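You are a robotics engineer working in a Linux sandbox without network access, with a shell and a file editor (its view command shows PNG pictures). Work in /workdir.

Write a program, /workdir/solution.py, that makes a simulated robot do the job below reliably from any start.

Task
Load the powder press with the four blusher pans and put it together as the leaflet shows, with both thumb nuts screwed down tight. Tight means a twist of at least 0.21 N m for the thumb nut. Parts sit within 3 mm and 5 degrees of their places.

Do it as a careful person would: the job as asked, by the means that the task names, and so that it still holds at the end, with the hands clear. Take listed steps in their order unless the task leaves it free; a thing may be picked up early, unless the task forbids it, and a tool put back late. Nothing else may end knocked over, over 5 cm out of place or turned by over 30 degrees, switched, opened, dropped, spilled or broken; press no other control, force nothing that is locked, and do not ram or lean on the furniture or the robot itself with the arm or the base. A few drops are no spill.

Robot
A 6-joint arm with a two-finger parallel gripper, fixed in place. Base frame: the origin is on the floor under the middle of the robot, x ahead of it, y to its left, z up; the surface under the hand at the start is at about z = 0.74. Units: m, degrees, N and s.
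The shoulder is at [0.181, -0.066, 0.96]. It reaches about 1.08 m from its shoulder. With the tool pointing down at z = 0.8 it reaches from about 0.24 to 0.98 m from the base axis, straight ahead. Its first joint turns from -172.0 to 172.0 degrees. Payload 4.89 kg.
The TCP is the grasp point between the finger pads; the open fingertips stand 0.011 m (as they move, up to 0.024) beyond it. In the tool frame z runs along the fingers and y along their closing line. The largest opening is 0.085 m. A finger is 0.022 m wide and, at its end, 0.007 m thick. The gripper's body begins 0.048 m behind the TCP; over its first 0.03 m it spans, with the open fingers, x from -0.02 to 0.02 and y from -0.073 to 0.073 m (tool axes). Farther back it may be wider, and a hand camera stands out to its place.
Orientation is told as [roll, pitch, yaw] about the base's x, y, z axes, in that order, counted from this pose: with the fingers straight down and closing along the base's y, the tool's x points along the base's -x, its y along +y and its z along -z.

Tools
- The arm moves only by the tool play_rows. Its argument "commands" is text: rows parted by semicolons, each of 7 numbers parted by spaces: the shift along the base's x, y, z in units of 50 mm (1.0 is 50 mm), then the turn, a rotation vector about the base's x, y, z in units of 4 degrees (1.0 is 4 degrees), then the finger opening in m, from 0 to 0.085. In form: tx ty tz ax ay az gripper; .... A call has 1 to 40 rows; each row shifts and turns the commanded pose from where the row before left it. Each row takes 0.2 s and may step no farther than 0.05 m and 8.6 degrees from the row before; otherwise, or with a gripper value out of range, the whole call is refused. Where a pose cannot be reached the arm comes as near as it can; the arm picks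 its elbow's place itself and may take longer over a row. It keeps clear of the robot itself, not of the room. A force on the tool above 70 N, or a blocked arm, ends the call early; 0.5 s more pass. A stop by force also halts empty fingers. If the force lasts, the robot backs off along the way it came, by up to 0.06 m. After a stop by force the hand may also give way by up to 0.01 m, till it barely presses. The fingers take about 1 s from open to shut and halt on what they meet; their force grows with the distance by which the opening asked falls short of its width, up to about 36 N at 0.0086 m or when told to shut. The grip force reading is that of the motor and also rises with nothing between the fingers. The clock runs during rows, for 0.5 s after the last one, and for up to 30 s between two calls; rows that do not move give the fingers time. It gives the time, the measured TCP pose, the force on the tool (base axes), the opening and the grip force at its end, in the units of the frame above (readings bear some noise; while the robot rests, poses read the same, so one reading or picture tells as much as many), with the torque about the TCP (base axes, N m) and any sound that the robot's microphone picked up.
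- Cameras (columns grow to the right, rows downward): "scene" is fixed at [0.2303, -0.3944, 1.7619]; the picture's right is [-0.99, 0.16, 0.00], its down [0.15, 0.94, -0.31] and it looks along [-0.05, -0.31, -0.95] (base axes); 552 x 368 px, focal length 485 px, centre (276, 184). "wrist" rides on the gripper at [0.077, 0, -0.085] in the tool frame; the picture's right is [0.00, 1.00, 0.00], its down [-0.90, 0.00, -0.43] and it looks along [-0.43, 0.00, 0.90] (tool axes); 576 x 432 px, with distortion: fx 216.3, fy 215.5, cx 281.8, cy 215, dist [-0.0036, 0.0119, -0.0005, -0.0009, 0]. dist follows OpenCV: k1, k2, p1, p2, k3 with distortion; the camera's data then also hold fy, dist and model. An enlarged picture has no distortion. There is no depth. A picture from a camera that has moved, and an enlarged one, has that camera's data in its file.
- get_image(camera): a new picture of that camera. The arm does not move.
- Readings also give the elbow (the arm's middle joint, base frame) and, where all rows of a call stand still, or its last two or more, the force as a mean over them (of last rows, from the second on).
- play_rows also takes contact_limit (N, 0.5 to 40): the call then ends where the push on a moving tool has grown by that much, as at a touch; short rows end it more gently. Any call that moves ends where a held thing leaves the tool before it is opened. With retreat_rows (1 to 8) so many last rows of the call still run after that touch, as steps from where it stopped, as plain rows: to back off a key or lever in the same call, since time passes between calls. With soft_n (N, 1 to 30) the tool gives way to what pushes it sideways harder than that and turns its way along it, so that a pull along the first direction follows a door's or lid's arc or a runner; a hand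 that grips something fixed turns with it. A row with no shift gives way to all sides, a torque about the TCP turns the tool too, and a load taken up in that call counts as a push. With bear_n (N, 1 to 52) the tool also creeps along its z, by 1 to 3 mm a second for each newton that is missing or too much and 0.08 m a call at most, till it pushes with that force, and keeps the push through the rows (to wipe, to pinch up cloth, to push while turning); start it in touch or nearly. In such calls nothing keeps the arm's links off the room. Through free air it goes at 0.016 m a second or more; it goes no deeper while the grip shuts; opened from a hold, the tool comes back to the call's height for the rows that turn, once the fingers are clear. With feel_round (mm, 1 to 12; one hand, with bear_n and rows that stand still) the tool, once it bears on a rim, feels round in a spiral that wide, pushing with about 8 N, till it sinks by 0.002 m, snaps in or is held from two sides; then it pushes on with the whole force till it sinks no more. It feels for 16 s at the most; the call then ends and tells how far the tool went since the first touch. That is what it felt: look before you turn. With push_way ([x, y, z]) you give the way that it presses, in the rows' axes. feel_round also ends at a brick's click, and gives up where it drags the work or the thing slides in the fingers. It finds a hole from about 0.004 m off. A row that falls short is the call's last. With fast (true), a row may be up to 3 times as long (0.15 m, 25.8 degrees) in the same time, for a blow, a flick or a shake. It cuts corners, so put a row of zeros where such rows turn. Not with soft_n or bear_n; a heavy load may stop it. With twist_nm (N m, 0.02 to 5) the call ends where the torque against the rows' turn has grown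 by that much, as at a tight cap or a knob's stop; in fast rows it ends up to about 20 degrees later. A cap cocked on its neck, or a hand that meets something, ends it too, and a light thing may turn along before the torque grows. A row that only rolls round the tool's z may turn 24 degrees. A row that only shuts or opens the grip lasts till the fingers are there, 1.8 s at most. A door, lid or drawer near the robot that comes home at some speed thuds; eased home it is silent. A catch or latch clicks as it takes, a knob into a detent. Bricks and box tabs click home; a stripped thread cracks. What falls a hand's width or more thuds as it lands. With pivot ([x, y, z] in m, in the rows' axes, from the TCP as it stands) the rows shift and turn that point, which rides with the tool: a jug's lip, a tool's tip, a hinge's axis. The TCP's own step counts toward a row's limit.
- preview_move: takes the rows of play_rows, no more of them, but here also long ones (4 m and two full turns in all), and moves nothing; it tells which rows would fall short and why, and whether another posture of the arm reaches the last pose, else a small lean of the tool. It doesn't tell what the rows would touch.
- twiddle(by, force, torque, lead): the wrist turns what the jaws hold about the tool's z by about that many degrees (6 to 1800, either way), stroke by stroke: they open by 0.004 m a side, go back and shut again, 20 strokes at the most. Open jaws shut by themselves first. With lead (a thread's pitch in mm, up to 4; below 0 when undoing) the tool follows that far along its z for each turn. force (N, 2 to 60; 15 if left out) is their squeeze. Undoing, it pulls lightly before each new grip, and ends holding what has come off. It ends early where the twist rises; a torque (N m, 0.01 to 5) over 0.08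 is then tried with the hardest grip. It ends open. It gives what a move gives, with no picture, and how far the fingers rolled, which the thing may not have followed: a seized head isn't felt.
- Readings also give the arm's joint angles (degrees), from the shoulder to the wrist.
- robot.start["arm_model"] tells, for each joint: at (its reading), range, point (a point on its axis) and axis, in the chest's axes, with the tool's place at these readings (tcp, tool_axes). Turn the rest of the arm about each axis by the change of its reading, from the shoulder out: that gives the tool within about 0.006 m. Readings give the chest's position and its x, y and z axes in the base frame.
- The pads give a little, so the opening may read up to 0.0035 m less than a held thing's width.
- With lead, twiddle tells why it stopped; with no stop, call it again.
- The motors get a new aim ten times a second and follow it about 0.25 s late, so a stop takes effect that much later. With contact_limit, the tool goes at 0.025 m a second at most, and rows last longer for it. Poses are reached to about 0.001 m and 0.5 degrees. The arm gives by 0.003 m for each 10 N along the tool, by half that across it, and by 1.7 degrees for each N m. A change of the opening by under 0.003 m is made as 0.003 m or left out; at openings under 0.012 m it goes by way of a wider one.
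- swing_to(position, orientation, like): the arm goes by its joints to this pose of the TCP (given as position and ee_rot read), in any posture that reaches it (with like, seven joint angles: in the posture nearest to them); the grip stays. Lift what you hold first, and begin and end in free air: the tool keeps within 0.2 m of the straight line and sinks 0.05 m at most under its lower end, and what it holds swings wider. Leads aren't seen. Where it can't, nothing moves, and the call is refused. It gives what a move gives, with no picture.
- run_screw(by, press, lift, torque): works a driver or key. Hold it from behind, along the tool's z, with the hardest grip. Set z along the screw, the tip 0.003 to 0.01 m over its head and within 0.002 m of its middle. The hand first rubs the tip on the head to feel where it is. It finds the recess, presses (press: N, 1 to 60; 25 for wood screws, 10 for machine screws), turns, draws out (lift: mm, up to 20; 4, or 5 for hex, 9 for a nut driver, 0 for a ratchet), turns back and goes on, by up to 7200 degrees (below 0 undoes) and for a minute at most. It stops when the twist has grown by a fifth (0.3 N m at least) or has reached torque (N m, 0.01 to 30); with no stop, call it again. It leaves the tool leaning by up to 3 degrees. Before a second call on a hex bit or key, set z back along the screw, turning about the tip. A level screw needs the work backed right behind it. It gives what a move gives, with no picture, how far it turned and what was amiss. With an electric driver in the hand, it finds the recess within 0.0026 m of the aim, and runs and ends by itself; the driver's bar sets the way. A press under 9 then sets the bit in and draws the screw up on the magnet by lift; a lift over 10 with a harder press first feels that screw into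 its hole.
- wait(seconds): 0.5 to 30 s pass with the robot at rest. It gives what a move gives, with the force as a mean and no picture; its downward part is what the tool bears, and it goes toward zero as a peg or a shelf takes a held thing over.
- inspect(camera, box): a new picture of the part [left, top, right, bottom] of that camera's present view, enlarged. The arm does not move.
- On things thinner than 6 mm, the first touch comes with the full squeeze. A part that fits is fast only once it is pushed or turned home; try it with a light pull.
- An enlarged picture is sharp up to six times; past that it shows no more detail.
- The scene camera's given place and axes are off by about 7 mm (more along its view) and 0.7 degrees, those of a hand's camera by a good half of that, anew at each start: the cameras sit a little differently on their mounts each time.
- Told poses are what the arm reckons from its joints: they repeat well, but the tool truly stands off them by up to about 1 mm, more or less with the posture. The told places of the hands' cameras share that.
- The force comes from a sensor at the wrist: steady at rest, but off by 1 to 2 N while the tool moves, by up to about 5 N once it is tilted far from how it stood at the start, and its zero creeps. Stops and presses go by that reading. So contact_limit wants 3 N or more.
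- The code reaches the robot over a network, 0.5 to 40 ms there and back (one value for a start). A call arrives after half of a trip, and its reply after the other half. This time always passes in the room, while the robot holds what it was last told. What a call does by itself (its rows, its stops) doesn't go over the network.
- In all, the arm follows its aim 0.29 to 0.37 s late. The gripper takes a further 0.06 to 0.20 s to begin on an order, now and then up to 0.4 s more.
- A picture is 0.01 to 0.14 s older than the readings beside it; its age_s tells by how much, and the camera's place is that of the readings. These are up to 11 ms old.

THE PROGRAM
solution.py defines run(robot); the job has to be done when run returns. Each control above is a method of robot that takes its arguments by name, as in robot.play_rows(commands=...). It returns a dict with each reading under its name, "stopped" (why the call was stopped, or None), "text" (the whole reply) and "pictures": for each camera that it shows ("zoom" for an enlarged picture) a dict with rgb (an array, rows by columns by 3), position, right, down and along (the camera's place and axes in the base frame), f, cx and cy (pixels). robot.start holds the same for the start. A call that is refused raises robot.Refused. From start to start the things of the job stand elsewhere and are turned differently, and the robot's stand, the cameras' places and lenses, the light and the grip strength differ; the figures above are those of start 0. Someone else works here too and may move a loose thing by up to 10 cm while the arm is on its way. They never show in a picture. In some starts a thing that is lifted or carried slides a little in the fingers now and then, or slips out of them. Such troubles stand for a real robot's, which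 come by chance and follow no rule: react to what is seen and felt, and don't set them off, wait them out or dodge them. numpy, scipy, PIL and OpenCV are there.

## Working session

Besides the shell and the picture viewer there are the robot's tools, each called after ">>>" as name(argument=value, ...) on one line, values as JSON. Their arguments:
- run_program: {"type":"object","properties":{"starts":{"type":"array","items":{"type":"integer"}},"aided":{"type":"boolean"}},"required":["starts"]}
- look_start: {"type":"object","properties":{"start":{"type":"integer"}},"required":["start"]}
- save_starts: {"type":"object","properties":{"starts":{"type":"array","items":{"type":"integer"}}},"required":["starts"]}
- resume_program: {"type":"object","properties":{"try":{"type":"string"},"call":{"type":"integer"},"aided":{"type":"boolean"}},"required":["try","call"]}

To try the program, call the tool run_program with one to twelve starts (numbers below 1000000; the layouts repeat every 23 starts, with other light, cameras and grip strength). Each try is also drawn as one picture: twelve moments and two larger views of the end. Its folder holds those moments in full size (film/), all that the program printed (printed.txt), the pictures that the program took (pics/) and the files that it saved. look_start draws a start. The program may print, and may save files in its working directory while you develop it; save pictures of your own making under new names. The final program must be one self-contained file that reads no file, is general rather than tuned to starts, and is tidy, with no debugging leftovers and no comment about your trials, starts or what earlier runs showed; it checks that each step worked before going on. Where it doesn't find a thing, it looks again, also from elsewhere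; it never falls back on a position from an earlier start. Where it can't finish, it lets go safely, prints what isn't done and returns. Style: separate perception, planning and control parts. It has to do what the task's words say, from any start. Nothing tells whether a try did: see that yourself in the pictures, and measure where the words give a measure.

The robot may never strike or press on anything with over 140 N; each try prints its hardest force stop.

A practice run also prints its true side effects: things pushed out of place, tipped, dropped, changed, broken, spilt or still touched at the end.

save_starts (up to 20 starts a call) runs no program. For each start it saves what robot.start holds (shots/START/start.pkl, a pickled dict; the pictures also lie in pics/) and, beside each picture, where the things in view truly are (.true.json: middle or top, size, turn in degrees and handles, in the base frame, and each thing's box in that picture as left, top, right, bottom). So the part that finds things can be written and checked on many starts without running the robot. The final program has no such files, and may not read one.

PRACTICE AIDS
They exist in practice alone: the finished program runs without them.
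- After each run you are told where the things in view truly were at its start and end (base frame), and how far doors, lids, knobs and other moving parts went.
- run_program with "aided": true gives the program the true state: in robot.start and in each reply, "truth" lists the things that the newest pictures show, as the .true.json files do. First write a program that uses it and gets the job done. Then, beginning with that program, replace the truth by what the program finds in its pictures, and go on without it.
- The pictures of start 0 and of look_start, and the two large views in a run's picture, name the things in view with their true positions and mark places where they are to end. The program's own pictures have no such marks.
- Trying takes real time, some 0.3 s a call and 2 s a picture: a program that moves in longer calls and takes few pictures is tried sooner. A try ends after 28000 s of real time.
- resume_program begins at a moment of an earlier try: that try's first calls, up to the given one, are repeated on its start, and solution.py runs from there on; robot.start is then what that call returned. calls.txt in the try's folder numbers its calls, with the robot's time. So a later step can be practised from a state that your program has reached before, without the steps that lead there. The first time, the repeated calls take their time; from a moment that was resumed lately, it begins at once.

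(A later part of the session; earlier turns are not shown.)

>>> run_program(starts=[116,119,125,126,120,121], aided=true)

```text
start 116: the program ran to its end; ended at 1320 s after 851 calls; force stops 0; side effects: none; picture: runs/022_start116/film.png
truly, at the start (base frame, m): press base middle [0.33, -0.707, 0.789], turned -180.0 degrees; nest plate middle [0.555, -0.807, 0.761], turned -180.0 degrees; guide plate middle [0.105, -0.807, 0.765], turned -180.0 degrees; pressure bar middle [0.33, -0.842, 0.765], turned -180.0 degrees; blusher pan middle [0.63, -0.732, 0.764], turned -180.0 degrees; punch middle [0.213, -0.577, 0.752], turned -1.0 degrees; blusher pan middle [0.578, -0.732, 0.764], turned 180.0 degrees; punch middle [0.027, -0.616, 0.764], turned 57.0 degrees; blusher pan middle [0.526, -0.732, 0.764], turned -180.0 degrees; punch middle [0.269, -0.637, 0.764], turned -2.0 degrees; blusher pan middle [0.474, -0.732, 0.764], turned -180.0 degrees; punch middle [0.137, -0.721, 0.764], turned 163.0 degrees; stop sleeve middle [0.625, -0.615, 0.759], turned -103.0 degrees; thick washer middle [0.538, -0.657, 0.763], turned -180.0 degrees; stop sleeve middle [0.092, -0.621, 0.759], turned 5.0 degrees; thick washer middle [0.122, -0.657, 0.763], turned -180.0 degrees
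truly, at the end (base frame, m): press base middle [0.33, -0.706, 0.789], turned 180.0 degrees; nest plate middle [0.33, -0.706, 0.767], turned 180.0 degrees; guide plate middle [0.33, -0.706, 0.775], turned 180.0 degrees; pressure bar middle [0.33, -0.706, 0.807], turned 180.0 degrees; punch middle [0.312, -0.705, 0.785], turned 177.0 degrees; punch middle [0.384, -0.706, 0.785], turned 56.0 degrees; punch middle [0.277, -0.705, 0.785], turned -2.0 degrees; punch middle [0.348, -0.706, 0.785], turned 163.0 degrees; stop sleeve middle [0.418, -0.707, 0.791], turned -115.0 degrees; thick washer middle [0.417, -0.707, 0.815], turned 180.0 degrees; thumb nut middle [0.418, -0.707, 0.826], turned 152.0 degrees; thumb nut middle [0.242, -0.706, 0.826], turned 161.0 degrees; press kit board middle [0.33, -0.737, 0.752], turned 180.0 degrees; press leaflet middle [0.333, -0.984, 0.873], turned 180.0 degrees
left 0 calls 851 previews 188 wall 2152 ['@catch nest plate', '@rim blusher pan', '@wedge guide plate', '@drop stop sleeve at [192.  46.  67.]', 'the part slipped out of the fingers', 'again@11', '@catch pressure bar']

start 119: the program ran to its end; ended at 3193 s after 1420 calls; force stops 0; side effects: none; picture: runs/022_start119/film.png
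truly, at the start (base frame, m): press base middle [0.19, -0.646, 0.788], turned -101.0 degrees; nest plate middle [0.405, -0.807, 0.761], turned 180.0 degrees; guide plate middle [-0.045, -0.807, 0.765], turned 180.0 degrees; pressure bar middle [0.18, -0.842, 0.765], turned 180.0 degrees; blusher pan middle [0.48, -0.732, 0.764], turned -180.0 degrees; punch middle [-0.067, -0.54, 0.755], turned -81.0 degrees; blusher pan middle [0.428, -0.732, 0.764], turned 180.0 degrees; punch middle [-0.135, -0.569, 0.752], turned -179.0 degrees; blusher pan middle [0.376, -0.732, 0.764], turned 180.0 degrees; punch middle [0.087, -0.731, 0.764], turned 20.0 degrees; blusher pan middle [0.324, -0.732, 0.764], turned 180.0 degrees; punch middle [0.085, -0.679, 0.764], turned -36.0 degrees; stop sleeve middle [0.409, -0.541, 0.75], turned 114.0 degrees; thick washer middle [0.388, -0.657, 0.763], turned 180.0 degrees; stop sleeve middle [-0.139, -0.717, 0.759], turned -46.0 degrees; thick washer middle [-0.028, -0.657, 0.763], turned 180.0 degrees
truly, at the end (base frame, m): press base middle [0.169, -0.539, 0.78], turned -180.0 degrees; nest plate middle [0.169, -0.54, 0.758], turned -180.0 degrees; guide plate middle [0.169, -0.539, 0.766], turned -180.0 degrees; pressure bar middle [0.169, -0.539, 0.798], turned -180.0 degrees; punch middle [0.186, -0.54, 0.776], turned -146.0 degrees; punch middle [0.222, -0.54, 0.776], turned 178.0 degrees; punch middle [0.151, -0.54, 0.776], turned 21.0 degrees; punch middle [0.114, -0.539, 0.776], turned -35.0 degrees; thick washer middle [0.256, -0.539, 0.806], turned 179.0 degrees; stop sleeve middle [0.257, -0.54, 0.782], turned -45.0 degrees; thick washer middle [0.081, -0.54, 0.806], turned 180.0 degrees; thumb nut middle [0.081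, -0.539, 0.817], turned 41.0 degrees; thumb nut middle [0.257, -0.539, 0.817], turned -65.0 degrees; press kit board middle [0.18, -0.737, 0.752], turned -180.0 degrees; press leaflet middle [0.18, -0.979, 0.873], turned -180.0 degrees
left 0 calls 1420 previews 268 wall 5278 ['@drop nest plate at [  59. -114.   84.]', 'the part slipped out of the fingers', 'again@0', 'the part slipped out of the fingers', 'again@2', '@catch guide plate', '@drop punch at [-180.  -17.   51.]', 'the part slipped out of the fingers', 'again@8', 'the part slipped out of the fingers', 'again@9', '@drop pressure bar at [  1. -83.  98.]', 'the part slipped out of the fingers', 'again@12', '@catch pressure bar', 'the thumb nut would not tighten', 'again@15', 'the thumb nut would not tighten', 'again@16']

start 125: the program ran to its end; ended at 1272 s after 873 calls; force stops 0; side effects: none; picture: runs/022_start125/film.png
truly, at the start (base frame, m): press base middle [0.225, -0.665, 0.788], turned 88.0 degrees; nest plate middle [0.455, -0.807, 0.761], turned 180.0 degrees; guide plate middle [0.005, -0.807, 0.765], turned 180.0 degrees; pressure bar middle [0.23, -0.842, 0.765], turned 180.0 degrees; punch middle [-0.106, -0.713, 0.764], turned -170.0 degrees; blusher pan middle [0.478, -0.732, 0.764], turned 180.0 degrees; punch middle [-0.016, -0.527, 0.755], turned 112.0 degrees; blusher pan middle [0.426, -0.732, 0.764], turned 180.0 degrees; punch middle [0.034, -0.732, 0.764], turned -180.0 degrees; blusher pan middle [0.374, -0.732, 0.764], turned 180.0 degrees; punch middle [0.086, -0.732, 0.764], turned -180.0 degrees; stop sleeve middle [0.532, -0.663, 0.759], turned -7.0 degrees; thick washer middle [0.438, -0.657, 0.763], turned 180.0 degrees; stop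 sleeve middle [-0.009, -0.58, 0.749], turned 177.0 degrees; thick washer middle [0.022, -0.657, 0.763], turned 180.0 degrees; thumb nut middle [0.302, -0.71, 0.758], turned -19.0 degrees
truly, at the end (base frame, m): press base middle [0.218, -0.54, 0.78], turned 0.0 degrees; nest plate middle [0.218, -0.541, 0.758], turned -180.0 degrees; guide plate middle [0.218, -0.54, 0.766], turned -180.0 degrees; pressure bar middle [0.218, -0.54, 0.798], turned -180.0 degrees; punch middle [0.271, -0.54, 0.776], turned -170.0 degrees; punch middle [0.199, -0.54, 0.776], turned 112.0 degrees; punch middle [0.236, -0.541, 0.776], turned 180.0 degrees; punch middle [0.164, -0.54, 0.776], turned 180.0 degrees; stop sleeve middle [0.306, -0.54, 0.782], turned -8.0 degrees; thick washer middle [0.305, -0.54, 0.806], turned -180.0 degrees; stop sleeve middle [0.13, -0.541, 0.782], turned -137.0 degrees; thumb nut middle [0.306, -0.54, 0.817], turned -49.0 degrees; thumb nut middle [0.13, -0.541, 0.817], turned -89.0 degrees; press kit board middle [0.23, -0.737, 0.752], turned 180.0 degrees; press leaflet middle [0.23, -0.979, 0.873], turned -180.0 degrees
left 0 calls 873 previews 192 wall 1824 ['@catch nest plate', 'the stop sleeve is not where it was seen', 'again@10']

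start 126: the program ran to its end; ended at 705 s after 695 calls; force stops 0; side effects: none; picture: runs/022_start126/film.png
truly, at the start (base frame, m): press base middle [0.204, -0.628, 0.788], turned 60.0 degrees; nest plate middle [0.455, -0.807, 0.761], turned 180.0 degrees; guide plate middle [0.005, -0.807, 0.765], turned 180.0 degrees; pressure bar middle [0.23, -0.842, 0.765], turned 180.0 degrees; blusher pan middle [0.53, -0.732, 0.764], turned 180.0 degrees; punch middle [-0.031, -0.655, 0.764], turned -123.0 degrees; blusher pan middle [0.478, -0.732, 0.764], turned -180.0 degrees; punch middle [0.01, -0.55, 0.755], turned -27.0 degrees; blusher pan middle [0.426, -0.732, 0.764], turned 180.0 degrees; punch middle [0.043, -0.698, 0.764], turned -78.0 degrees; blusher pan middle [0.374, -0.732, 0.764], turned 180.0 degrees; punch middle [0.086, -0.732, 0.764], turned -180.0 degrees; stop sleeve middle [0.365, -0.584, 0.749], turned 3.0 degrees; thick washer middle [0.438, -0.657, 0.763], turned 180.0 degrees; stop sleeve middle [0.09, -0.581, 0.749], turned -180.0 degrees; thick washer middle [0.022, -0.657, 0.763], turned -180.0 degrees
truly, at the end (base frame, m): press base middle [0.221, -0.512, 0.78], turned 15.0 degrees; nest plate middle [0.221, -0.513, 0.758], turned -165.0 degrees; guide plate middle [0.005, -0.811, 0.765], turned -180.0 degrees; pressure bar middle [0.23, -0.842, 0.765], turned 180.0 degrees; blusher pan middle [0.059, -0.811, 0.771], turned 153.0 degrees; punch middle [-0.031, -0.655, 0.764], turned -123.0 degrees; blusher pan middle [0.239, -0.508, 0.759], turned -178.0 degrees; punch middle [0.01, -0.55, 0.755], turned -27.0 degrees; blusher pan middle [0.204, -0.517, 0.759], turned -180.0 degrees;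 punch middle [0.043, -0.698, 0.764], turned -78.0 degrees; blusher pan middle [0.168, -0.527, 0.759], turned -179.0 degrees; punch middle [0.086, -0.732, 0.764], turned 180.0 degrees; stop sleeve middle [0.365, -0.584, 0.749], turned 3.0 degrees; stop sleeve middle [0.09, -0.581, 0.749], turned -180.0 degrees; thick washer middle [0.022, -0.657, 0.763], turned 180.0 degrees; thumb nut middle [0.35, -0.672, 0.758], turned -27.0 degrees
left 12 calls 695 previews 141 wall 1019 ['@drop blusher pan at [ 212. -243.  119.]', 'the part slipped out of the fingers', 'again@4', 'the blusher pan is not in its seat', 'again@4', 'the fingers missed the guide plate', 'again@5', 'the press is not where it was seen', 'again@5', 'the press is not where it was seen', 'again@5', 'the press is not where it was seen', 'again@5', 'the press is not where it was seen', 'again@5', 'the press is not where it was seen', 'again@5', 'the press is not where it was seen', 'again@5', 'the press is not where it was seen']

start 120: the program ran to its end; ended at 1832 s after 1320 calls; force stops 0; side effects: none; picture: runs/022_start120/film.png
truly, at the start (base frame, m): press base middle [0.112, -0.63, 0.788], turned -106.0 degrees; nest plate middle [0.355, -0.807, 0.761], turned 180.0 degrees; guide plate middle [-0.095, -0.807, 0.765], turned 180.0 degrees; pressure bar middle [0.13, -0.842, 0.765], turned 180.0 degrees; blusher pan middle [0.43, -0.732, 0.764], turned 180.0 degrees; punch middle [-0.205, -0.634, 0.764], turned -9.0 degrees; blusher pan middle [0.378, -0.732, 0.764], turned 180.0 degrees; punch middle [-0.282, -0.667, 0.755], turned -89.0 degrees; blusher pan middle [0.326, -0.732, 0.764], turned 180.0 degrees; punch middle [-0.067, -0.698, 0.764], turned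 -83.0 degrees; blusher pan middle [0.274, -0.732, 0.764], turned 180.0 degrees; punch middle [-0.074, -0.748, 0.764], turned -10.0 degrees; stop sleeve middle [0.238, -0.619, 0.759], turned 114.0 degrees; thick washer middle [0.338, -0.657, 0.763], turned 180.0 degrees; stop sleeve middle [-0.103, -0.611, 0.759], turned 180.0 degrees; thick washer middle [-0.078, -0.657, 0.763], turned 180.0 degrees
truly, at the end (base frame, m): press base middle [0.12, -0.707, 0.789], turned -165.0 degrees; nest plate middle [0.12, -0.707, 0.767], turned -165.0 degrees; guide plate middle [0.121, -0.707, 0.775], turned -165.0 degrees; pressure bar middle [0.12, -0.707, 0.807], turned -165.0 degrees; punch middle [0.173, -0.693, 0.785], turned -17.0 degrees; thick washer middle [0.205, -0.684, 0.815], turned 24.0 degrees; stop sleeve middle [0.205, -0.684, 0.791], turned 179.0 degrees; thumb nut middle [0.205, -0.684, 0.826], turned 140.0 degrees; thumb nut middle [0.035, -0.73, 0.826], turned 148.0 degrees; press kit board middle [0.13, -0.737, 0.752], turned 180.0 degrees; press leaflet middle [0.13, -0.979, 0.873], turned -180.0 degrees
left 0 calls 1320 previews 276 wall 2786 ['@catch nest plate', '@catch guide plate', '@drop punch at [-156.   48.  104.]', 'the part slipped out of the fingers', 'again@6', '@drop punch at [39. 68. 66.]', 'the part slipped out of the fingers', 'again@8', '@rim thick washer', 'the thick washer is not in its seat', 'again@14', 'the fingers missed the thick washer', 'again@14', '@rim thick washer', 'the thick washer is not in its seat', 'again@14', '@drop thumb nut at [-120.   77.   79.]', 'the part slipped out of the fingers', 'again@15']

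start 121: the program ran to its end; ended at 1008 s after 992 calls; force stops 10, the hardest at 85 N; side effects: none; picture: runs/022_start121/film.png
truly, at the start (base frame, m): press base middle [0.18, -0.707, 0.789], turned 180.0 degrees; nest plate middle [0.405, -0.807, 0.761], turned 180.0 degrees; guide plate middle [-0.045, -0.807, 0.765], turned 180.0 degrees; pressure bar middle [0.18, -0.842, 0.765], turned 180.0 degrees; blusher pan middle [0.48, -0.732, 0.764], turned 180.0 degrees; punch middle [-0.058, -0.709, 0.764], turned 162.0 degrees; blusher pan middle [0.428, -0.732, 0.764], turned 180.0 degrees; punch middle [-0.09, -0.869, 0.764], turned 39.0 degrees; blusher pan middle [0.376, -0.732, 0.764], turned 180.0 degrees; punch middle [0.09, -0.629, 0.764], turned 38.0 degrees; blusher pan middle [0.324, -0.732, 0.764], turned 180.0 degrees; punch middle [0.036, -0.732, 0.764], turned 180.0 degrees; stop sleeve middle [0.442, -0.913, 0.75], turned 145.0 degrees; thick washer middle [0.388, -0.657, 0.763], turned -180.0 degrees; stop sleeve middle [-0.182, -0.77, 0.749], turned 92.0 degrees; thick washer middle [-0.028, -0.657, 0.763], turned -180.0 degrees
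truly, at the end (base frame, m): press base middle [0.18, -0.707, 0.789], turned -180.0 degrees; nest plate middle [0.18, -0.707, 0.767], turned -180.0 degrees; guide plate middle [0.18, -0.707, 0.775], turned -180.0 degrees; pressure bar middle [0.18, -0.842, 0.765], turned 180.0 degrees; punch middle [0.125, -0.707, 0.785], turned 163.0 degrees; blusher pan middle [0.198, -0.707, 0.768], turned -179.0 degrees; punch middle [0.234, -0.707, 0.785], turned 39.0 degrees; blusher pan middle [0.162, -0.707, 0.768], turned -179.0 degrees; punch middle [0.207, -0.633, 0.764], turned 32.0 degrees; punch middle [0.202, -0.639, 0.794], turned -175.0 degrees; stop sleeve middle [0.092, -0.708, 0.791], turned 166.0 degrees; thick washer middle [0.388, -0.657, 0.763], turned 180.0 degrees; stop sleeve middle [0.207, -0.636, 0.819], turned -105.0 degrees; thick washer middle [-0.028, -0.657, 0.763], turned 180.0 degrees; thumb nut middle [0.298, -0.641, 0.758], turned -9.0 degrees; thumb nut middle [0.008, -0.626, 0.758], turned -180.0 degrees
left 6 calls 992 previews 220 wall 1764 ['@rim punch', 'the punch is not in its seat', 'again@6', 'the punch would not go in', 'again@6', 'the punch is no longer where it was seen', 'again@8', 'the punch is not where it was seen', 'again@9', 'the arm was stopped: stopped in row 1: the fo']
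```

```bash
cd /workdir && awk '/STEP 6/{p=1} p' runs/022_start121/log.txt | grep -v -E "^ +<|choose_grip|refind -> True|preview" | sed -E 's/ +/ /g; s/press base //g' | cut -c1-190 | head -100
```

```text
 278/ 288 === STEP 6 punch wall 412 cpu 79
 278/ 288 take <punch [ 89.81 -628.9 764.48] tilt 0.3 yaw 0.0 s 0.58 err [-0.19 0.1 0.48]> (-54.0, 0, 27.7)
 291/ 299 creep -> touched False miss [-0.71 -0.19 -0.3 ] F [ 0.2 0.5 -0.3]
 294/ 303 check_hand -> in hand [ 1.02 -0.05 25.81] swing 0.1 w 24.5 <punch [ 90.67 -628.85 789.99] tilt 0.1 yaw -0.0 s 0.64 err [-0.33 0.15 0.99]>
 294/ 303 @@ FAULT rim punch
 297/ 308 check_hand -> in hand [ 1.12 -0.05 25.74] swing 0.4 w 24.5 <punch [ 125.78 -708.05 810.36] tilt 0.3 yaw -0.0 s 0.66 err [-0.22 -0.05 0.36]>
 299/ 309 creep -> touched False miss [-0.61 0.06 1.09] F [-0.7 0.8 2.6]
 302/ 311 finish punch (-54.0, 0, 27.7)
 307/ 319 press_in -> <[ 179.73 -707.29 757.35] tilt 0.0 yaw 0.1 s 0.00 err [-0.27 -0.29 0.35] 0.1>
 307/ 319 inspect_seat -> None None press <[ 179.73 -707.29 757.35] tilt 0.0 yaw 0.1 s 0.00 err [-0.27 -0.29 0.35] 0.1>
 307/ 319 finish -> False
 307/ 319 !! TROUBLE Trouble('the punch is not in its seat')
 307/ 319 free_hand
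 309/ 321 === STEP 6 punch AGAIN wall 445 cpu 81
 315/ 339 finish punch (-54.0, 0, 27.7)
 326/ 346 press_in -> <[ 179.89 -707.36 757.38] tilt 0.0 yaw 0.1 s 0.00 err [-0.11 -0.36 0.38] 0.1>
 326/ 346 inspect_seat -> None None press <[ 179.89 -707.36 757.38] tilt 0.0 yaw 0.1 s 0.00 err [-0.11 -0.36 0.38] 0.1>
 326/ 346 finish -> False
 326/ 346 finish punch (-18.0, 0, 27.7)
 330/ 353 press_in -> <[ 179.82 -707.36 757.26] tilt 0.0 yaw 0.1 s 0.00 err [-0.18 -0.36 0.26] 0.1>
 330/ 353 inspect_seat -> None None press <[ 179.82 -707.36 757.26] tilt 0.0 yaw 0.1 s 0.00 err [-0.18 -0.36 0.26] 0.1>
 330/ 353 finish -> False
 330/ 353 finish punch (18.0, 0, 27.7)
 335/ 360 press_in -> <[ 179.79 -707.49 756.92] tilt 0.0 yaw 0.2 s 0.00 err [-0.21 -0.49 -0.08] 0.2>
 335/ 360 inspect_seat -> None None press <[ 179.79 -707.49 756.92] tilt 0.0 yaw 0.2 s 0.00 err [-0.21 -0.49 -0.08] 0.2>
 335/ 360 finish -> False
 335/ 360 finish punch (54.0, 0, 27.7)
 340/ 367 press_in -> <[ 179.87 -707.38 757.03] tilt 0.0 yaw 0.2 s 0.00 err [-0.13 -0.38 0.03] 0.2>
 340/ 367 inspect_seat -> None None press <[ 179.87 -707.38 757.03] tilt 0.0 yaw 0.2 s 0.00 err [-0.13 -0.38 0.03] 0.2>
 340/ 367 finish -> False
 340/ 367 search punch
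 346/ 385 search -> 
 346/ 385 take <punch [ 35.54 -732.46 764.32] tilt 0.9 yaw -0.0 s 0.52 err [-0.46 -0.46 0.32]> (-54.0, 0, 27.7)
 386/ 396 creep -> touched False miss [0.32 0.38 0.37] F [-0.3 0.2 -0.2]
 389/ 400 check_hand -> in hand [-0.35 -0.05 26.7 ] swing 0.1 w 24.5 <punch [ 35.99 -731.7 789.9 ] tilt 0.1 yaw 0.0 s 0.58 err [-0.01 0.3 0.9 ]>
 389/ 400 insert (-54.0, 0, 27.7)
 393/ 405 check_hand -> in hand [-0.69 -0.04 25.07] swing 2.7 w 24.5 <punch [ 124.95 -708.44 815.43] tilt 2.6 yaw -0.1 s 0.54 err [-0.05 -0.44 0.43]>
 393/ 406 press_in -> <[ 179.43 -707.37 757.13] tilt 0.0 yaw 0.2 s 0.00 err [-0.57 -0.37 0.13] 0.2>
 396/ 408 creep -> touched True miss [-0.54 -0.37 14.59] F [-1.4 -0.6 2.7]
 398/ 410 check_hand -> in hand [ 1.47 -0.08 34.47] swing 2.7 w 24.5 <punch [ 127.77 -706.8 800.23] tilt 0.2 yaw 0.3 s 0.54 err [0.77 0.2 2.23]>
 399/ 413 check_hand -> in hand [ 1.55 -0.09 34.21] swing 2.9 w 24.5 <punch [ 126.44 -706.69 810.19] tilt 0.4 yaw 0.3 s 0.54 err [0.44 0.31 3.19]>
 399/ 414 press_in -> <[ 179.98 -706.65 757.17] tilt 0.0 yaw 0.2 s 0.00 err [-0.02 0.35 0.17] 0.2>
 402/ 416 creep -> touched True miss [0.7 0.04 5.65] F [0.2 1.2 1.2]
 403/ 418 check_hand -> in hand [ 1.49 -0.1 34.38] swing 2.7 w 24.5 <punch [ 126.71 -706.54 810.16] tilt 0.5 yaw -0.2 s 0.55 err [0.71 0.46 2.16]>
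 404/ 421 check_hand -> in hand [ 1.53 -0.12 34.29] swing 2.7 w 24.5 <punch [ 125.62 -707.56 810.11] tilt 0.2 yaw 0.3 s 0.55 err [0.62 0.44 3.11]>
 404/ 422 press_in -> <[ 179.98 -706.82 757.31] tilt 0.0 yaw 0.2 s 0.00 err [-0.02 0.18 0.31] 0.2>
 407/ 424 creep -> touched True miss [ 0.27 -0.48 14.11] F [ 1.1 0.7 -0.4]
 408/ 426 check_hand -> in hand [ 1.66 -0.11 34.03] swing 2.8 w 24.5 <punch [ 125.54 -706.96 810.77] tilt 0.3 yaw 0.3 s 0.54 err [0.54 0.04 2.77]>
 410/ 429 check_hand -> in hand [ 1.64 -0.1 34.07] swing 2.8 w 24.5 <punch [ 125.16 -707.65 809.96] tilt 0.3 yaw 0.3 s 0.54 err [1.16 0.35 2.96]>
 410/ 430 press_in -> <[ 179.73 -706.94 757.02] tilt 0.0 yaw 0.2 s 0.00 err [-0.27 0.06 0.02] 0.2>
 412/ 432 creep -> touched True miss [-0.35 0.26 5.93] F [-0.5 0.4 -0.5]
 414/ 434 check_hand -> in hand [ 1.54 -0.11 34.22] swing 2.8 w 24.5 <punch [ 126.27 -706.95 809.5 ] tilt 0.2 yaw 0.3 s 0.54 err [0.27 0.05 2.5 ]>
 415/ 437 check_hand -> in hand [ 1.61 -0.11 34.07] swing 2.8 w 24.5 <punch [ 125.49 -707.79 810.53] tilt 0.3 yaw -0.2 s 0.53 err [0.49 0.21 2.53]>
 415/ 438 press_in -> <[ 179.73 -706.98 757.21] tilt 0.0 yaw 0.2 s 0.00 err [-0.27 0.02 0.21] 0.2>
 418/ 440 creep -> touched True miss [ 0.43 0.02 14.54] F [-0.5 0.1 -0.6]
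 419/ 442 check_hand -> in hand [ 1.59 -0.14 34.13] swing 2.8 w 24.5 <punch [ 125.07 -707.07 810.37] tilt 0.3 yaw -0.2 s 0.55 err [ 1.07 -0.07 2.37]>
 420/ 445 check_hand -> in hand [ 1.59 -0.12 34.12] swing 2.8 w 24.5 <punch [ 125.32 -707.13 810.11] tilt 0.2 yaw 0.3 s 0.54 err [ 0.32 -0.13 3.11]>
 420/ 446 press_in -> <[ 179.29 -706.86 757.06] tilt 0.0 yaw 0.2 s 0.00 err [-0.71 0.14 0.06] 0.2>
 423/ 448 creep -> touched True miss [-0.06 -0.45 15.24] F [ 0. 0.7 -1.5]
 424/ 450 check_hand -> in hand [ 1.48 -0.14 34.55] swing 2.4 w 24.5 <punch [ 125.52 -706.62 809.17] tilt 0.5 yaw 0.3 s 0.53 err [0.52 0.38 2.17]>
 425/ 453 check_hand -> in hand [ 1.53 -0.12 34.43] swing 2.4 w 24.5 <punch [ 126.23 -707.16 810.37] tilt 0.2 yaw 0.3 s 0.53 err [ 0.23 -0.16 2.37]>
 425/ 454 press_in -> <[ 179.24 -706.75 757.28] tilt 0.0 yaw 0.2 s 0.00 err [-0.76 0.25 0.28] 0.2>
 428/ 456 creep -> touched True miss [ 0.35 0.35 13.39] F [-0.8 0.8 -0.5]
 429/ 458 check_hand -> in hand [ 1.54 -0.11 34.45] swing 2.5 w 24.5 <punch [ 125.44 -707.57 810.75] tilt 0.2 yaw 0.3 s 0.53 err [ 0.44 -0.57 2.75]>
 430/ 461 check_hand -> in hand [ 1.51 -0.11 34.54] swing 2.4 w 24.5 <punch [ 125.33 -707.64 810.35] tilt 0.3 yaw -0.2 s 0.55 err [ 0.33 -0.64 2.35]>
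 430/ 462 press_in -> <[ 179. -707.17 757.1 ] tilt 0.0 yaw 0.2 s 0.00 err [-1. -0.17 0.1 ] 0.2>
 433/ 464 creep -> touched True miss [ 0.67 0.33 13.26] F [0.8 0.6 0.2]
 434/ 466 check_hand -> in hand [ 1.55 -0.13 34.46] swing 2.5 w 24.5 <punch [ 125.07 -707.92 811.03] tilt 0.3 yaw -0.2 s 0.54 err [1.07 0.08 2.03]>
 434/ 466 !! TROUBLE in insert Trouble('the punch would not go in')
 434/ 466 free_hand
 436/ 469 check_hand -> in hand [ 1.68 -0.12 34.18] swing 2.6 w 24.5 <punch [ 125.1 -707.83 841.11] tilt 0.4 yaw -0.2 s 0.51 err [1.1 0.17 3.11]>
 436/ 469 set_down M
 438/ 472 check_hand -> in hand [ 1.77 -0.16 33.84] swing 2.9 w 24.5 <punch [ 208.41 -631.65 799.37] tilt 0.4 yaw -0.2 s 0.43 err [1.41 0.35 2.37]>
 442/ 474 creep -> touched False miss [-0.61 -0. 0.82] F [-0.4 1. -0.4]
 443/ 475 creep -> touched True miss [-0.81 -0.1 6.92] F [-0.5 0.7 0.5]
 446/ 477 === STEP 6 punch AGAIN wall 726 cpu 154
 454/ 496 finish punch (-54.0, 0, 27.7)
 464/ 503 press_in -> <[ 179.35 -707.19 757.21] tilt 0.0 yaw 0.1 s 0.00 err [-0.65 -0.19 0.21] 0.1>
 464/ 503 inspect_seat -> None None press <[ 179.35 -707.19 757.21] tilt 0.0 yaw 0.1 s 0.00 err [-0.65 -0.19 0.21] 0.1>
 464/ 503 finish -> False
 464/ 503 finish punch (-18.0, 0, 27.7)
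 468/ 510 press_in -> <[ 179.07 -707.11 756.97] tilt 0.0 yaw 0.1 s 0.00 err [-0.93 -0.11 -0.03] 0.1>
 468/ 510 inspect_seat -> None None press <[ 179.07 -707.11 756.97] tilt 0.0 yaw 0.1 s 0.00 err [-0.93 -0.11 -0.03] 0.1>
 468/ 510 finish -> False
 468/ 510 finish punch (18.0, 0, 27.7)
 473/ 517 press_in -> <[ 179.24 -707.03 757.35] tilt 0.0 yaw 0.2 s 0.00 err [-0.76 -0.03 0.35] 0.2>
 473/ 517 inspect_seat -> None None press <[ 179.24 -707.03 757.35] tilt 0.0 yaw 0.2 s 0.00 err [-0.76 -0.03 0.35] 0.2>
 473/ 517 finish -> False
 473/ 517 finish punch (54.0, 0, 27.7)
 478/ 524 press_in -> <[ 179.23 -707.17 757.19] tilt 0.0 yaw 0.2 s 0.00 err [-0.77 -0.17 0.19] 0.2>
 478/ 524 inspect_seat -> None None press <[ 179.23 -707.17 757.19] tilt 0.0 yaw 0.2 s 0.00 err [-0.77 -0.17 0.19] 0.2>
 478/ 524 finish -> False
 478/ 524 search punch
 484/ 542 search -> 
 484/ 542 take <punch [ -58.38 -709.28 764.32] tilt 1.2 yaw -0.0 s 0.59 err [-0.38 -0.28 0.32]> (-54.0, 0, 27.7)
 524/ 553 creep -> touched False miss [ 0.29 -0.14 -0.05] F [ 0.1 0.7 -0.2]
 527/ 557 check_hand -> in hand [-0.26 -0.06 26.4 ] swing 0.2 w 24.5 <punch [ -58.07 -709.09 789.3 ] tilt 0.2 yaw 0.0 s 0.60 err [-0.07 -0.09 0.3 ]>
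 527/ 557 insert (-54.0, 0, 27.7)
 532/ 562 check_hand -> in hand [-0.13 -0.08 26.27] swing 0.2 w 24.5 <punch [ 125.56 -707.41 809.83] tilt 0.3 yaw 0.0 s 0.68 err [ 0.56 -0.41 0.83]>
 532/ 563 press_in -> <[ 179.29 -707.06 757.05] tilt 0.0 yaw 0.2 s 0.00 err [-0.71 -0.06 0.05] 0.2>
```

```bash
cd /workdir && wc -l src/*.py && cat src/a_model.py
```

```text
  383 src/a_model.py
  409 src/b_vision.py
  272 src/c_plan.py
  163 src/d_arm.py
  589 src/e_job.py
 1816 total
"""Load the powder press with four blusher pans and screw it together.

Sections: geometry, the kit's parts, perception, planning, control and the job.
Lengths are in millimetres and angles in degrees; metres appear only at the robot's interface.
"""
import contextlib
import itertools
from dataclasses import dataclass, replace

import cv2
import numpy as np
from scipy.optimize import least_squares
from scipy.spatial.transform import Rotation

# ======================================================================== geometry

EYE = np.eye(3)
UP = EYE[2]


def unit(v):
    return v / np.maximum(np.linalg.norm(v, axis=-1, keepdims=True), 1e-9)


def wrap(angle):
    return (angle + 180.0) % 360.0 - 180.0


def rotation(vector):
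    return Rotation.from_rotvec(vector, degrees=True).as_matrix()


def rotation_vector(matrix):
    return Rotation.from_matrix(matrix).as_rotvec(degrees=True)


def heading(v):
    return np.degrees(np.arctan2(v[1], v[0]))


def angle_between(a, b):
    return np.degrees(np.arccos(np.clip(unit(a) @ unit(b), -1.0, 1.0)))


def apart(a, b):
    """Distance between two points seen from above."""
    return np.hypot(a[0] - b[0], a[1] - b[1])


def grid(*axes):
    return np.stack(np.meshgrid(*axes, indexing='ij'), -1).reshape(-1, len(axes))


class Pose:
    """A rigid placement: origin p and axes R (as columns)."""

    def __init__(self, p=(0, 0, 0), R=EYE):
        self.p, self.R = np.array(p, float), np.array(R, float)
        self.x, self.y, self.z = self.R.T

    def __matmul__(self, other):
        return Pose(self.apply(other.p), self.R @ other.R)

    def apply(self, points):
        return np.asarray(points) @ self.R.T + self.p

    def local(self, points):
        return (points - self.p) @ self.R

    def inverse(self):
        return Pose(-self.p @ self.R, self.R.T)

    def shifted(self, shift):
        return Pose(self.p + shift, self.R)

    def turned(self, vector):
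        return Pose(self.p, rotation(vector) @ self.R)

    def at_height(self, z):
        return Pose((*self.p[:2], z), self.R)


def flat(p, yaw=0.0):
    return Pose(p, rotation(UP * yaw))


FLIP = Pose(R=rotation((180, 0, 0)))
ON_ITS_SIDE = Pose(R=rotation((0, 90, 0)))


@dataclass
class Solid:
    """A box, or a cylinder along its own z, given by its centre pose and half sizes."""
    pose: Pose
    half: np.ndarray
    round: bool = False

    def placed(self, pose):
        return Solid(pose @ self.pose, self.half, self.round)

    def distance(self, points):
        """Signed distance of points from the surface."""
        q = self.pose.local(points)
        if self.round:
            out = np.stack([np.hypot(q[..., 0], q[..., 1]), abs(q[..., 2])], -1) - self.half[1:]
        else:
            out = abs(q) - self.half
        return np.linalg.norm(np.maximum(out, 0), axis=-1) + np.minimum(out.max(-1), 0)

    def hides(self, points, eye):
        """Which points lie behind this solid as seen from eye; a chamfer's depth is let pass."""
        start = self.pose.local(points)
        way = unit(self.pose.local(eye) - start) + 1e-9
        half = self.half - 0.05
        ends = np.stack([(-half - start) / way, (half - start) / way])
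        enter, leave = ends.min(0).max(-1), ends.max(0).min(-1)
        if self.round:
            a, b = (way[:, :2] ** 2).sum(1), (way * start)[:, :2].sum(1)
            root = np.sqrt(np.maximum(b * b - a * ((start[:, :2] ** 2).sum(1) - half[0] ** 2), 0))
            enter, leave = np.maximum(enter, (-b - root) / a), np.minimum(leave, (-b + root) / a)
        return (leave > enter) & (leave > 1.5) & (enter < np.linalg.norm(eye - points, axis=1))

    def surface(self, step):
        """Points spread over the surface."""
        x, y, z = (np.linspace(-h, h, int(2 * h / step) + 2) for h in self.half)
        points = grid(x, y, z)
        points = points[(abs(points) > self.half - 1e-6).any(1)]
        if self.round:
            points[:, :2] = unit(points[:, :2]) * abs(points[:, :2]).max(1, keepdims=True)
        return self.pose.apply(points)


def box(xs, ys, zs):
    spans = np.array([xs, ys, zs], float)
    return Solid(Pose(spans.mean(1)), abs(spans[:, 1] - spans[:, 0]) / 2)


def block(length, width, height):
    return Solid(Pose(), np.array([length, width, height]) / 2)


def drum(diameter, bottom, top, x=0.0):
    return Solid(Pose((x, 0, (bottom + top) / 2)), np.array([diameter, diameter, top - bottom]) / 2, True)


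def ring(diameter, z, x=0.0):
    """Points and tangents (side by side in rows of six) of a level circle."""
    a = np.linspace(0, 2 * np.pi, 4 * int(3 + diameter / 5), endpoint=False)
    cos, sin = np.cos(a), np.sin(a)
    return np.stack([x + cos * diameter / 2, sin * diameter / 2, 0 * a + z, -sin, cos, 0 * a], 1)


def line(start, end, step):
    start, end = np.array(start, float), np.array(end, float)
    count = max(3, int(np.linalg.norm(end - start) / step))
    points = start + np.outer((np.arange(count) + 0.5) / count, end - start)
    return np.hstack([points, np.tile(unit(end - start), (count, 1))])


def outline(length, width, z, step=6.0):
    corners = [(sx * length / 2, sy * width / 2, z) for sx, sy in ((1, 1), (-1, 1), (-1, -1), (1, -1))]
    return np.vstack([line(a, b, step) for a, b in zip(corners, corners[1:] + corners[:1])])


# ======================================================================== the kit's parts

@dataclass(eq=False)
class Kind:
    """The shape of a part, about the centre of its body; the first solid is the one to grip."""
    name: str
    height: float
    solids: list
    marks: list                 # rims that show in a picture
    colour: str
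    depth: float = 0.0          # how far below the top the fingertips reach in a grip
    squeeze: float = 6.0        # by how much the opening asked falls short of its width
    stand: float = 0.0          # height of the holder on which it is laid out
    either_way: bool = False    # whether its two ends are alike

    def __post_init__(self):
        self.marks = np.vstack(self.marks)
        self.round = self.solids[0].round
        self.length, self.width = 2 * self.solids[0].half[:2]

    def edges(self, eye):
        """Points and tangents of its rims and of its round sides' outlines as seen from eye."""
        edges = [self.marks]
        for solid in self.solids:
            (x, y, _), radius = eye - solid.pose.p, solid.half[0]
            if solid.round and solid.half[2] > 3 and np.hypot(x, y) > 2 * radius:
                for side in (-1, 1):
                    swing = np.arctan2(y, x) + side * np.arccos(radius / np.hypot(x, y))
                    middle = solid.pose.p + radius * np.array([np.cos(swing), np.sin(swing), 0])
                    edges.append(line(middle - UP * solid.half[2], middle + UP * solid.half[2], 3.0))
        return np.vstack(edges)

    def plus(self, kind, centre):
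        """This shape with another one fitted to it."""
        return replace(self, solids=self.solids + [solid.placed(Pose(centre)) for solid in kind.solids],
                       marks=[self.marks, kind.marks + (*centre, 0, 0, 0)])


POCKETS = (-54.0, -18.0, 18.0, 54.0)
STUDS = (-88.0, 88.0)
STUD_STEP, STUD_TIP = 48.0, 73.0    # over the middle of the base
THREAD_PITCH = 1.25


def plate(name, width, height, pocket, colour, depth):
    holes = [(x, 11.0) for x in STUDS] + [(x, pocket) for x in POCKETS if pocket]
    marks = [outline(200, width, height / 2), outline(200, width, -height / 2)]
    marks += [ring(d + 2 * c, height / 2 - 0.9 + c, x) for x, d in holes for c in (0, 0.9)]
    return Kind(name, height, [block(200, width, height)], marks, colour, depth, 8, stand=10, either_way=True)


BOARD = Kind('board', 9, [block(700, 270, 9)], [outline(700, 270, 4.5, 12)], 'wood')
LEAFLET = Kind('leaflet', 4, [block(428, 316, 5)], [outline(420, 308, 2, 12)], 'white')
BASE = Kind('press base', 16,
            [block(216, 72, 16)] + [drum(10, 8, STUD_STEP, x) for x in STUDS]
            + [drum(8, STUD_STEP, STUD_TIP, x) for x in STUDS],
            [outline(214, 70, 8), outline(216, 72, -7)]
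            + [ring(d, z, x) for x in STUDS for d, z in ((6.1, STUD_TIP), (8, STUD_TIP - 1))],
            'steel', depth=12, squeeze=20)
NEST = plate('nest plate', 52, 4, 27.1, 'black', depth=5)
GUIDE = plate('guide plate', 52, 12, 25.7, 'teal', depth=9)
BAR = plate('pressure bar', 26, 12, None, 'red', depth=9)
PAN = Kind('blusher pan', 4.5, [drum(26.2, -2.25, 2.25)],
           [ring(26.1, 2.25), ring(24.8, 2.1), ring(26.1, -2.25)], 'red', depth=4.6, squeeze=5, stand=12)
PUNCH = Kind('punch', 30, [drum(24.6, -15, 15)],
             [ring(d, s * z) for s in (-1, 1) for d, z in ((22.7, 15), (24.6, 14), (24.6, 0.9))], 'white',
             depth=13, either_way=True)
SLEEVE = Kind('stop sleeve', 20, [drum(18, -10, 10)],
              [ring(d, s * 9.8) for s in (-1, 1) for d in (17.3, 12.15)], 'brass', depth=12, either_way=True)
WASHER = Kind('thick washer', 4, [drum(22, -2, 2)],
              [ring(21.4, 2), ring(10.5, 2), ring(9, 1.3), ring(22, -1.6)], 'steel',
              depth=4.8, stand=12, either_way=True)
NUT = Kind('thumb nut', 18, [drum(32, -3, 9), drum(16, -9, -3)],
           [ring(30.4, 9), ring(32, 8.2), ring(8.6, 9), ring(32, -2.2), ring(15, -9), ring(8.6, -9)],
           'black', depth=13)
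SMALL_KINDS = (PAN, PUNCH, SLEEVE, WASHER, NUT)

# The leaflet's steps: each part, and where its centre ends in the frame of the base.
STEPS = ([(NEST, (0, 0, 10))] + [(PAN, (x, 0, 10.25)) for x in POCKETS] + [(GUIDE, (0, 0, 18))]
         + [(PUNCH, (x, 0, 27.7)) for x in POCKETS] + [(SLEEVE, (x, 0, 34)) for x in STUDS]
         + [(BAR, (0, 0, 50))] + [(WASHER, (x, 0, 58)) for x in STUDS] + [(NUT, (x, 0, 69)) for x in STUDS])


def entry_height(kind, centre):
    """How far over its seat a part meets the rim of its pocket or the tip of its stud."""
    rim = {PAN: 12.0, PUNCH: 24.0}.get(kind, STUD_TIP)
    return rim + kind.height / 2 - centre[2]


@dataclass(eq=False)
class Part:
    kind: Kind
    pose: Pose
    score: float = 0.0      # how well its edges matched the pictures

    def solids(self):
        return [solid.placed(self.pose) for solid in self.kind.solids]

    def outline(self):
        return self.pose.apply(self.kind.marks[:, :3])

    @property
    def lying(self):
        return abs(self.pose.z[2]) < 0.7

    @property
    def upright(self):
        return self.pose.z[2] > 0.7 or (self.kind.either_way and not self.lying)


# ======================================================================== the bench

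PAN_STANDS = [(x, 5.0) for x in (144.0, 196.0, 248.0, 300.0)]
WASHER_STANDS = [(-208.0, 80.0), (208.0, 80.0)]
RACKS = {NEST: (225.0, -70.0), GUIDE: (-225.0, -70.0), BAR: (0.0, -105.0)}
WORK_PLACE = (0.0, 30.0)
LEAFLET_PLACE = Pose((0, -218, 130), rotation((-62, 0, 0)))


class Scene:
    """What is known of the bench. The board's x runs along it, its y away from the leaflet."""

    def __init__(self):
        self.board = self.leaflet = None
        self.press = None           # the base with what has been fitted to it
        self.parts = []             # the press and the loose parts
        self.to_do = list(STEPS)

    @property
    def table(self):
        return self.board.p[2] - BOARD.height / 2

    def spot(self, x, y, height=0.0):
        """A point given along and across the board and by its height over the board's top."""
        return self.board.apply((x, y, BOARD.height / 2 + height))

    def margin(self, points):
        """How far inside the board's edge points lie."""
        return (BOARD.solids[0].half - abs(self.board.local(points)))[..., :2].min(-1)

    def decks(self, point, margin):
        """The heights of the press's flat faces over or under a point."""
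        boxes = [solid for solid in (self.press.solids() if self.press else ()) if not solid.round]
        return [solid.pose.p[2] + solid.half[2] for solid in boxes
                if (abs(solid.pose.local(point)) < solid.half + margin)[:2].all()]

    def ground(self, point):
        """The height of what lies under a point."""
        bench = self.table + BOARD.height * (self.margin(point) > 0)
        return max([bench] + [deck for deck in self.decks(point, 0) if deck < point[2] + 3])

    def levels(self, kind, point):
        """The heights on which a part of this kind may rest near a point."""
        margin, local = self.margin(point), self.board.local(point)
        stands = {PAN: PAN_STANDS, WASHER: WASHER_STANDS}.get(kind, [RACKS[kind]] if kind in RACKS else [])
        return ([self.table] * int(margin < 20) + [self.table + BOARD.height] * int(margin > -20)
                + [self.table + BOARD.height + kind.stand] * any(apart(local, s) < 25 for s in stands)
                + (self.decks(point, 8) if kind.round else []))

    def furniture(self):
        """Table, board, wall and the leaflet that leans on it."""
        top = BOARD.height / 2
        solids = [box((-1500, 1500), (-1500, 1500), (-top - 200, -top)), BOARD.solids[0],
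                  box((-1500, 1500), (-500, -255), (-top, 900))]
        return [solid.placed(self.board) for solid in solids] + [self.leaflet]

    def holders(self):
        """The pedestals and risers on which pans, washers and plates are laid out."""
        solids = [drum(20, 0, 12).placed(Pose((x, y, 0))) for x, y in PAN_STANDS]
        solids += [solid.placed(Pose((x, y, 0))) for x, y in WASHER_STANDS
                   for solid in (drum(18, 0, 12), drum(7, 12, 16))]
        solids += [box((x + dx - 6, x + dx + 6), (y - kind.width / 2 - 3, y + kind.width / 2 + 3), (0, 10))
                   for kind, (x, y) in RACKS.items() for dx in (-65, 65)]
        return [solid.placed(Pose(self.spot(0, 0), self.board.R)) for solid in solids]

    def solids(self, without=()):
        return [solid for part in self.parts if part not in without for solid in part.solids()]

    def obstacles(self, without=()):
        return self.furniture() + self.holders() + self.solids(without)

    def loose(self, kind):
        return [part for part in self.parts if part.kind is kind]

    def needed(self, kind):
        return sum(step[0] is kind for step in self.to_do)

    def seat(self, centre):
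        return self.press.pose @ Pose(centre)

    def filled_seats(self):
        return [self.seat(centre) for kind, centre in STEPS if (kind, centre) not in self.to_do]

    def tick_off(self, kind, centre):
        self.press.kind = self.press.kind.plus(kind, centre)
        self.to_do.remove((kind, centre))


# ======================================================================== the hand

TOOL_DOWN = np.diag([-1.0, 1.0, -1.0])
CAMERA_MOUNT = Pose((77, 0, -85), rotation((0, -25.45, 0)) @ rotation((0, 0, 90)))
FINGER_HALF = 11.0


def finger_reach(opening):
    """How far the fingertips stand beyond the TCP."""
    return np.interp(opening, (0, 18, 26, 34, 52, 72, 85), (24.0, 24.3, 24.0, 23.2, 20.8, 15.5, 10.8))


def hand_solids(opening):
    """Boxes round the fingers, the gripper, the wrist and the camera, in the tool frame."""
    tip, gap = finger_reach(opening), opening / 2
    fingers = [((-FINGER_HALF, FINGER_HALF), 8, (tip - 18, tip)),
               ((-14, 14), 17, (tip - 40, tip - 18)),
               ((-20, 20), min(42, 75 - gap), (-78, tip - 40))]
    return ([box(xs, (s * gap, s * (gap + thick)), zs) for xs, thick, zs in fingers for s in (-1, 1)]
            + [box((-20, 20), (-45, 45), (-78, -48)), box((-42, 42), (-48, 48), (-190, -78)),
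               box((-60, 60), (-60, 60), (-300, -190)), box((45, 108), (-25, 25), (-125, -66))])
```

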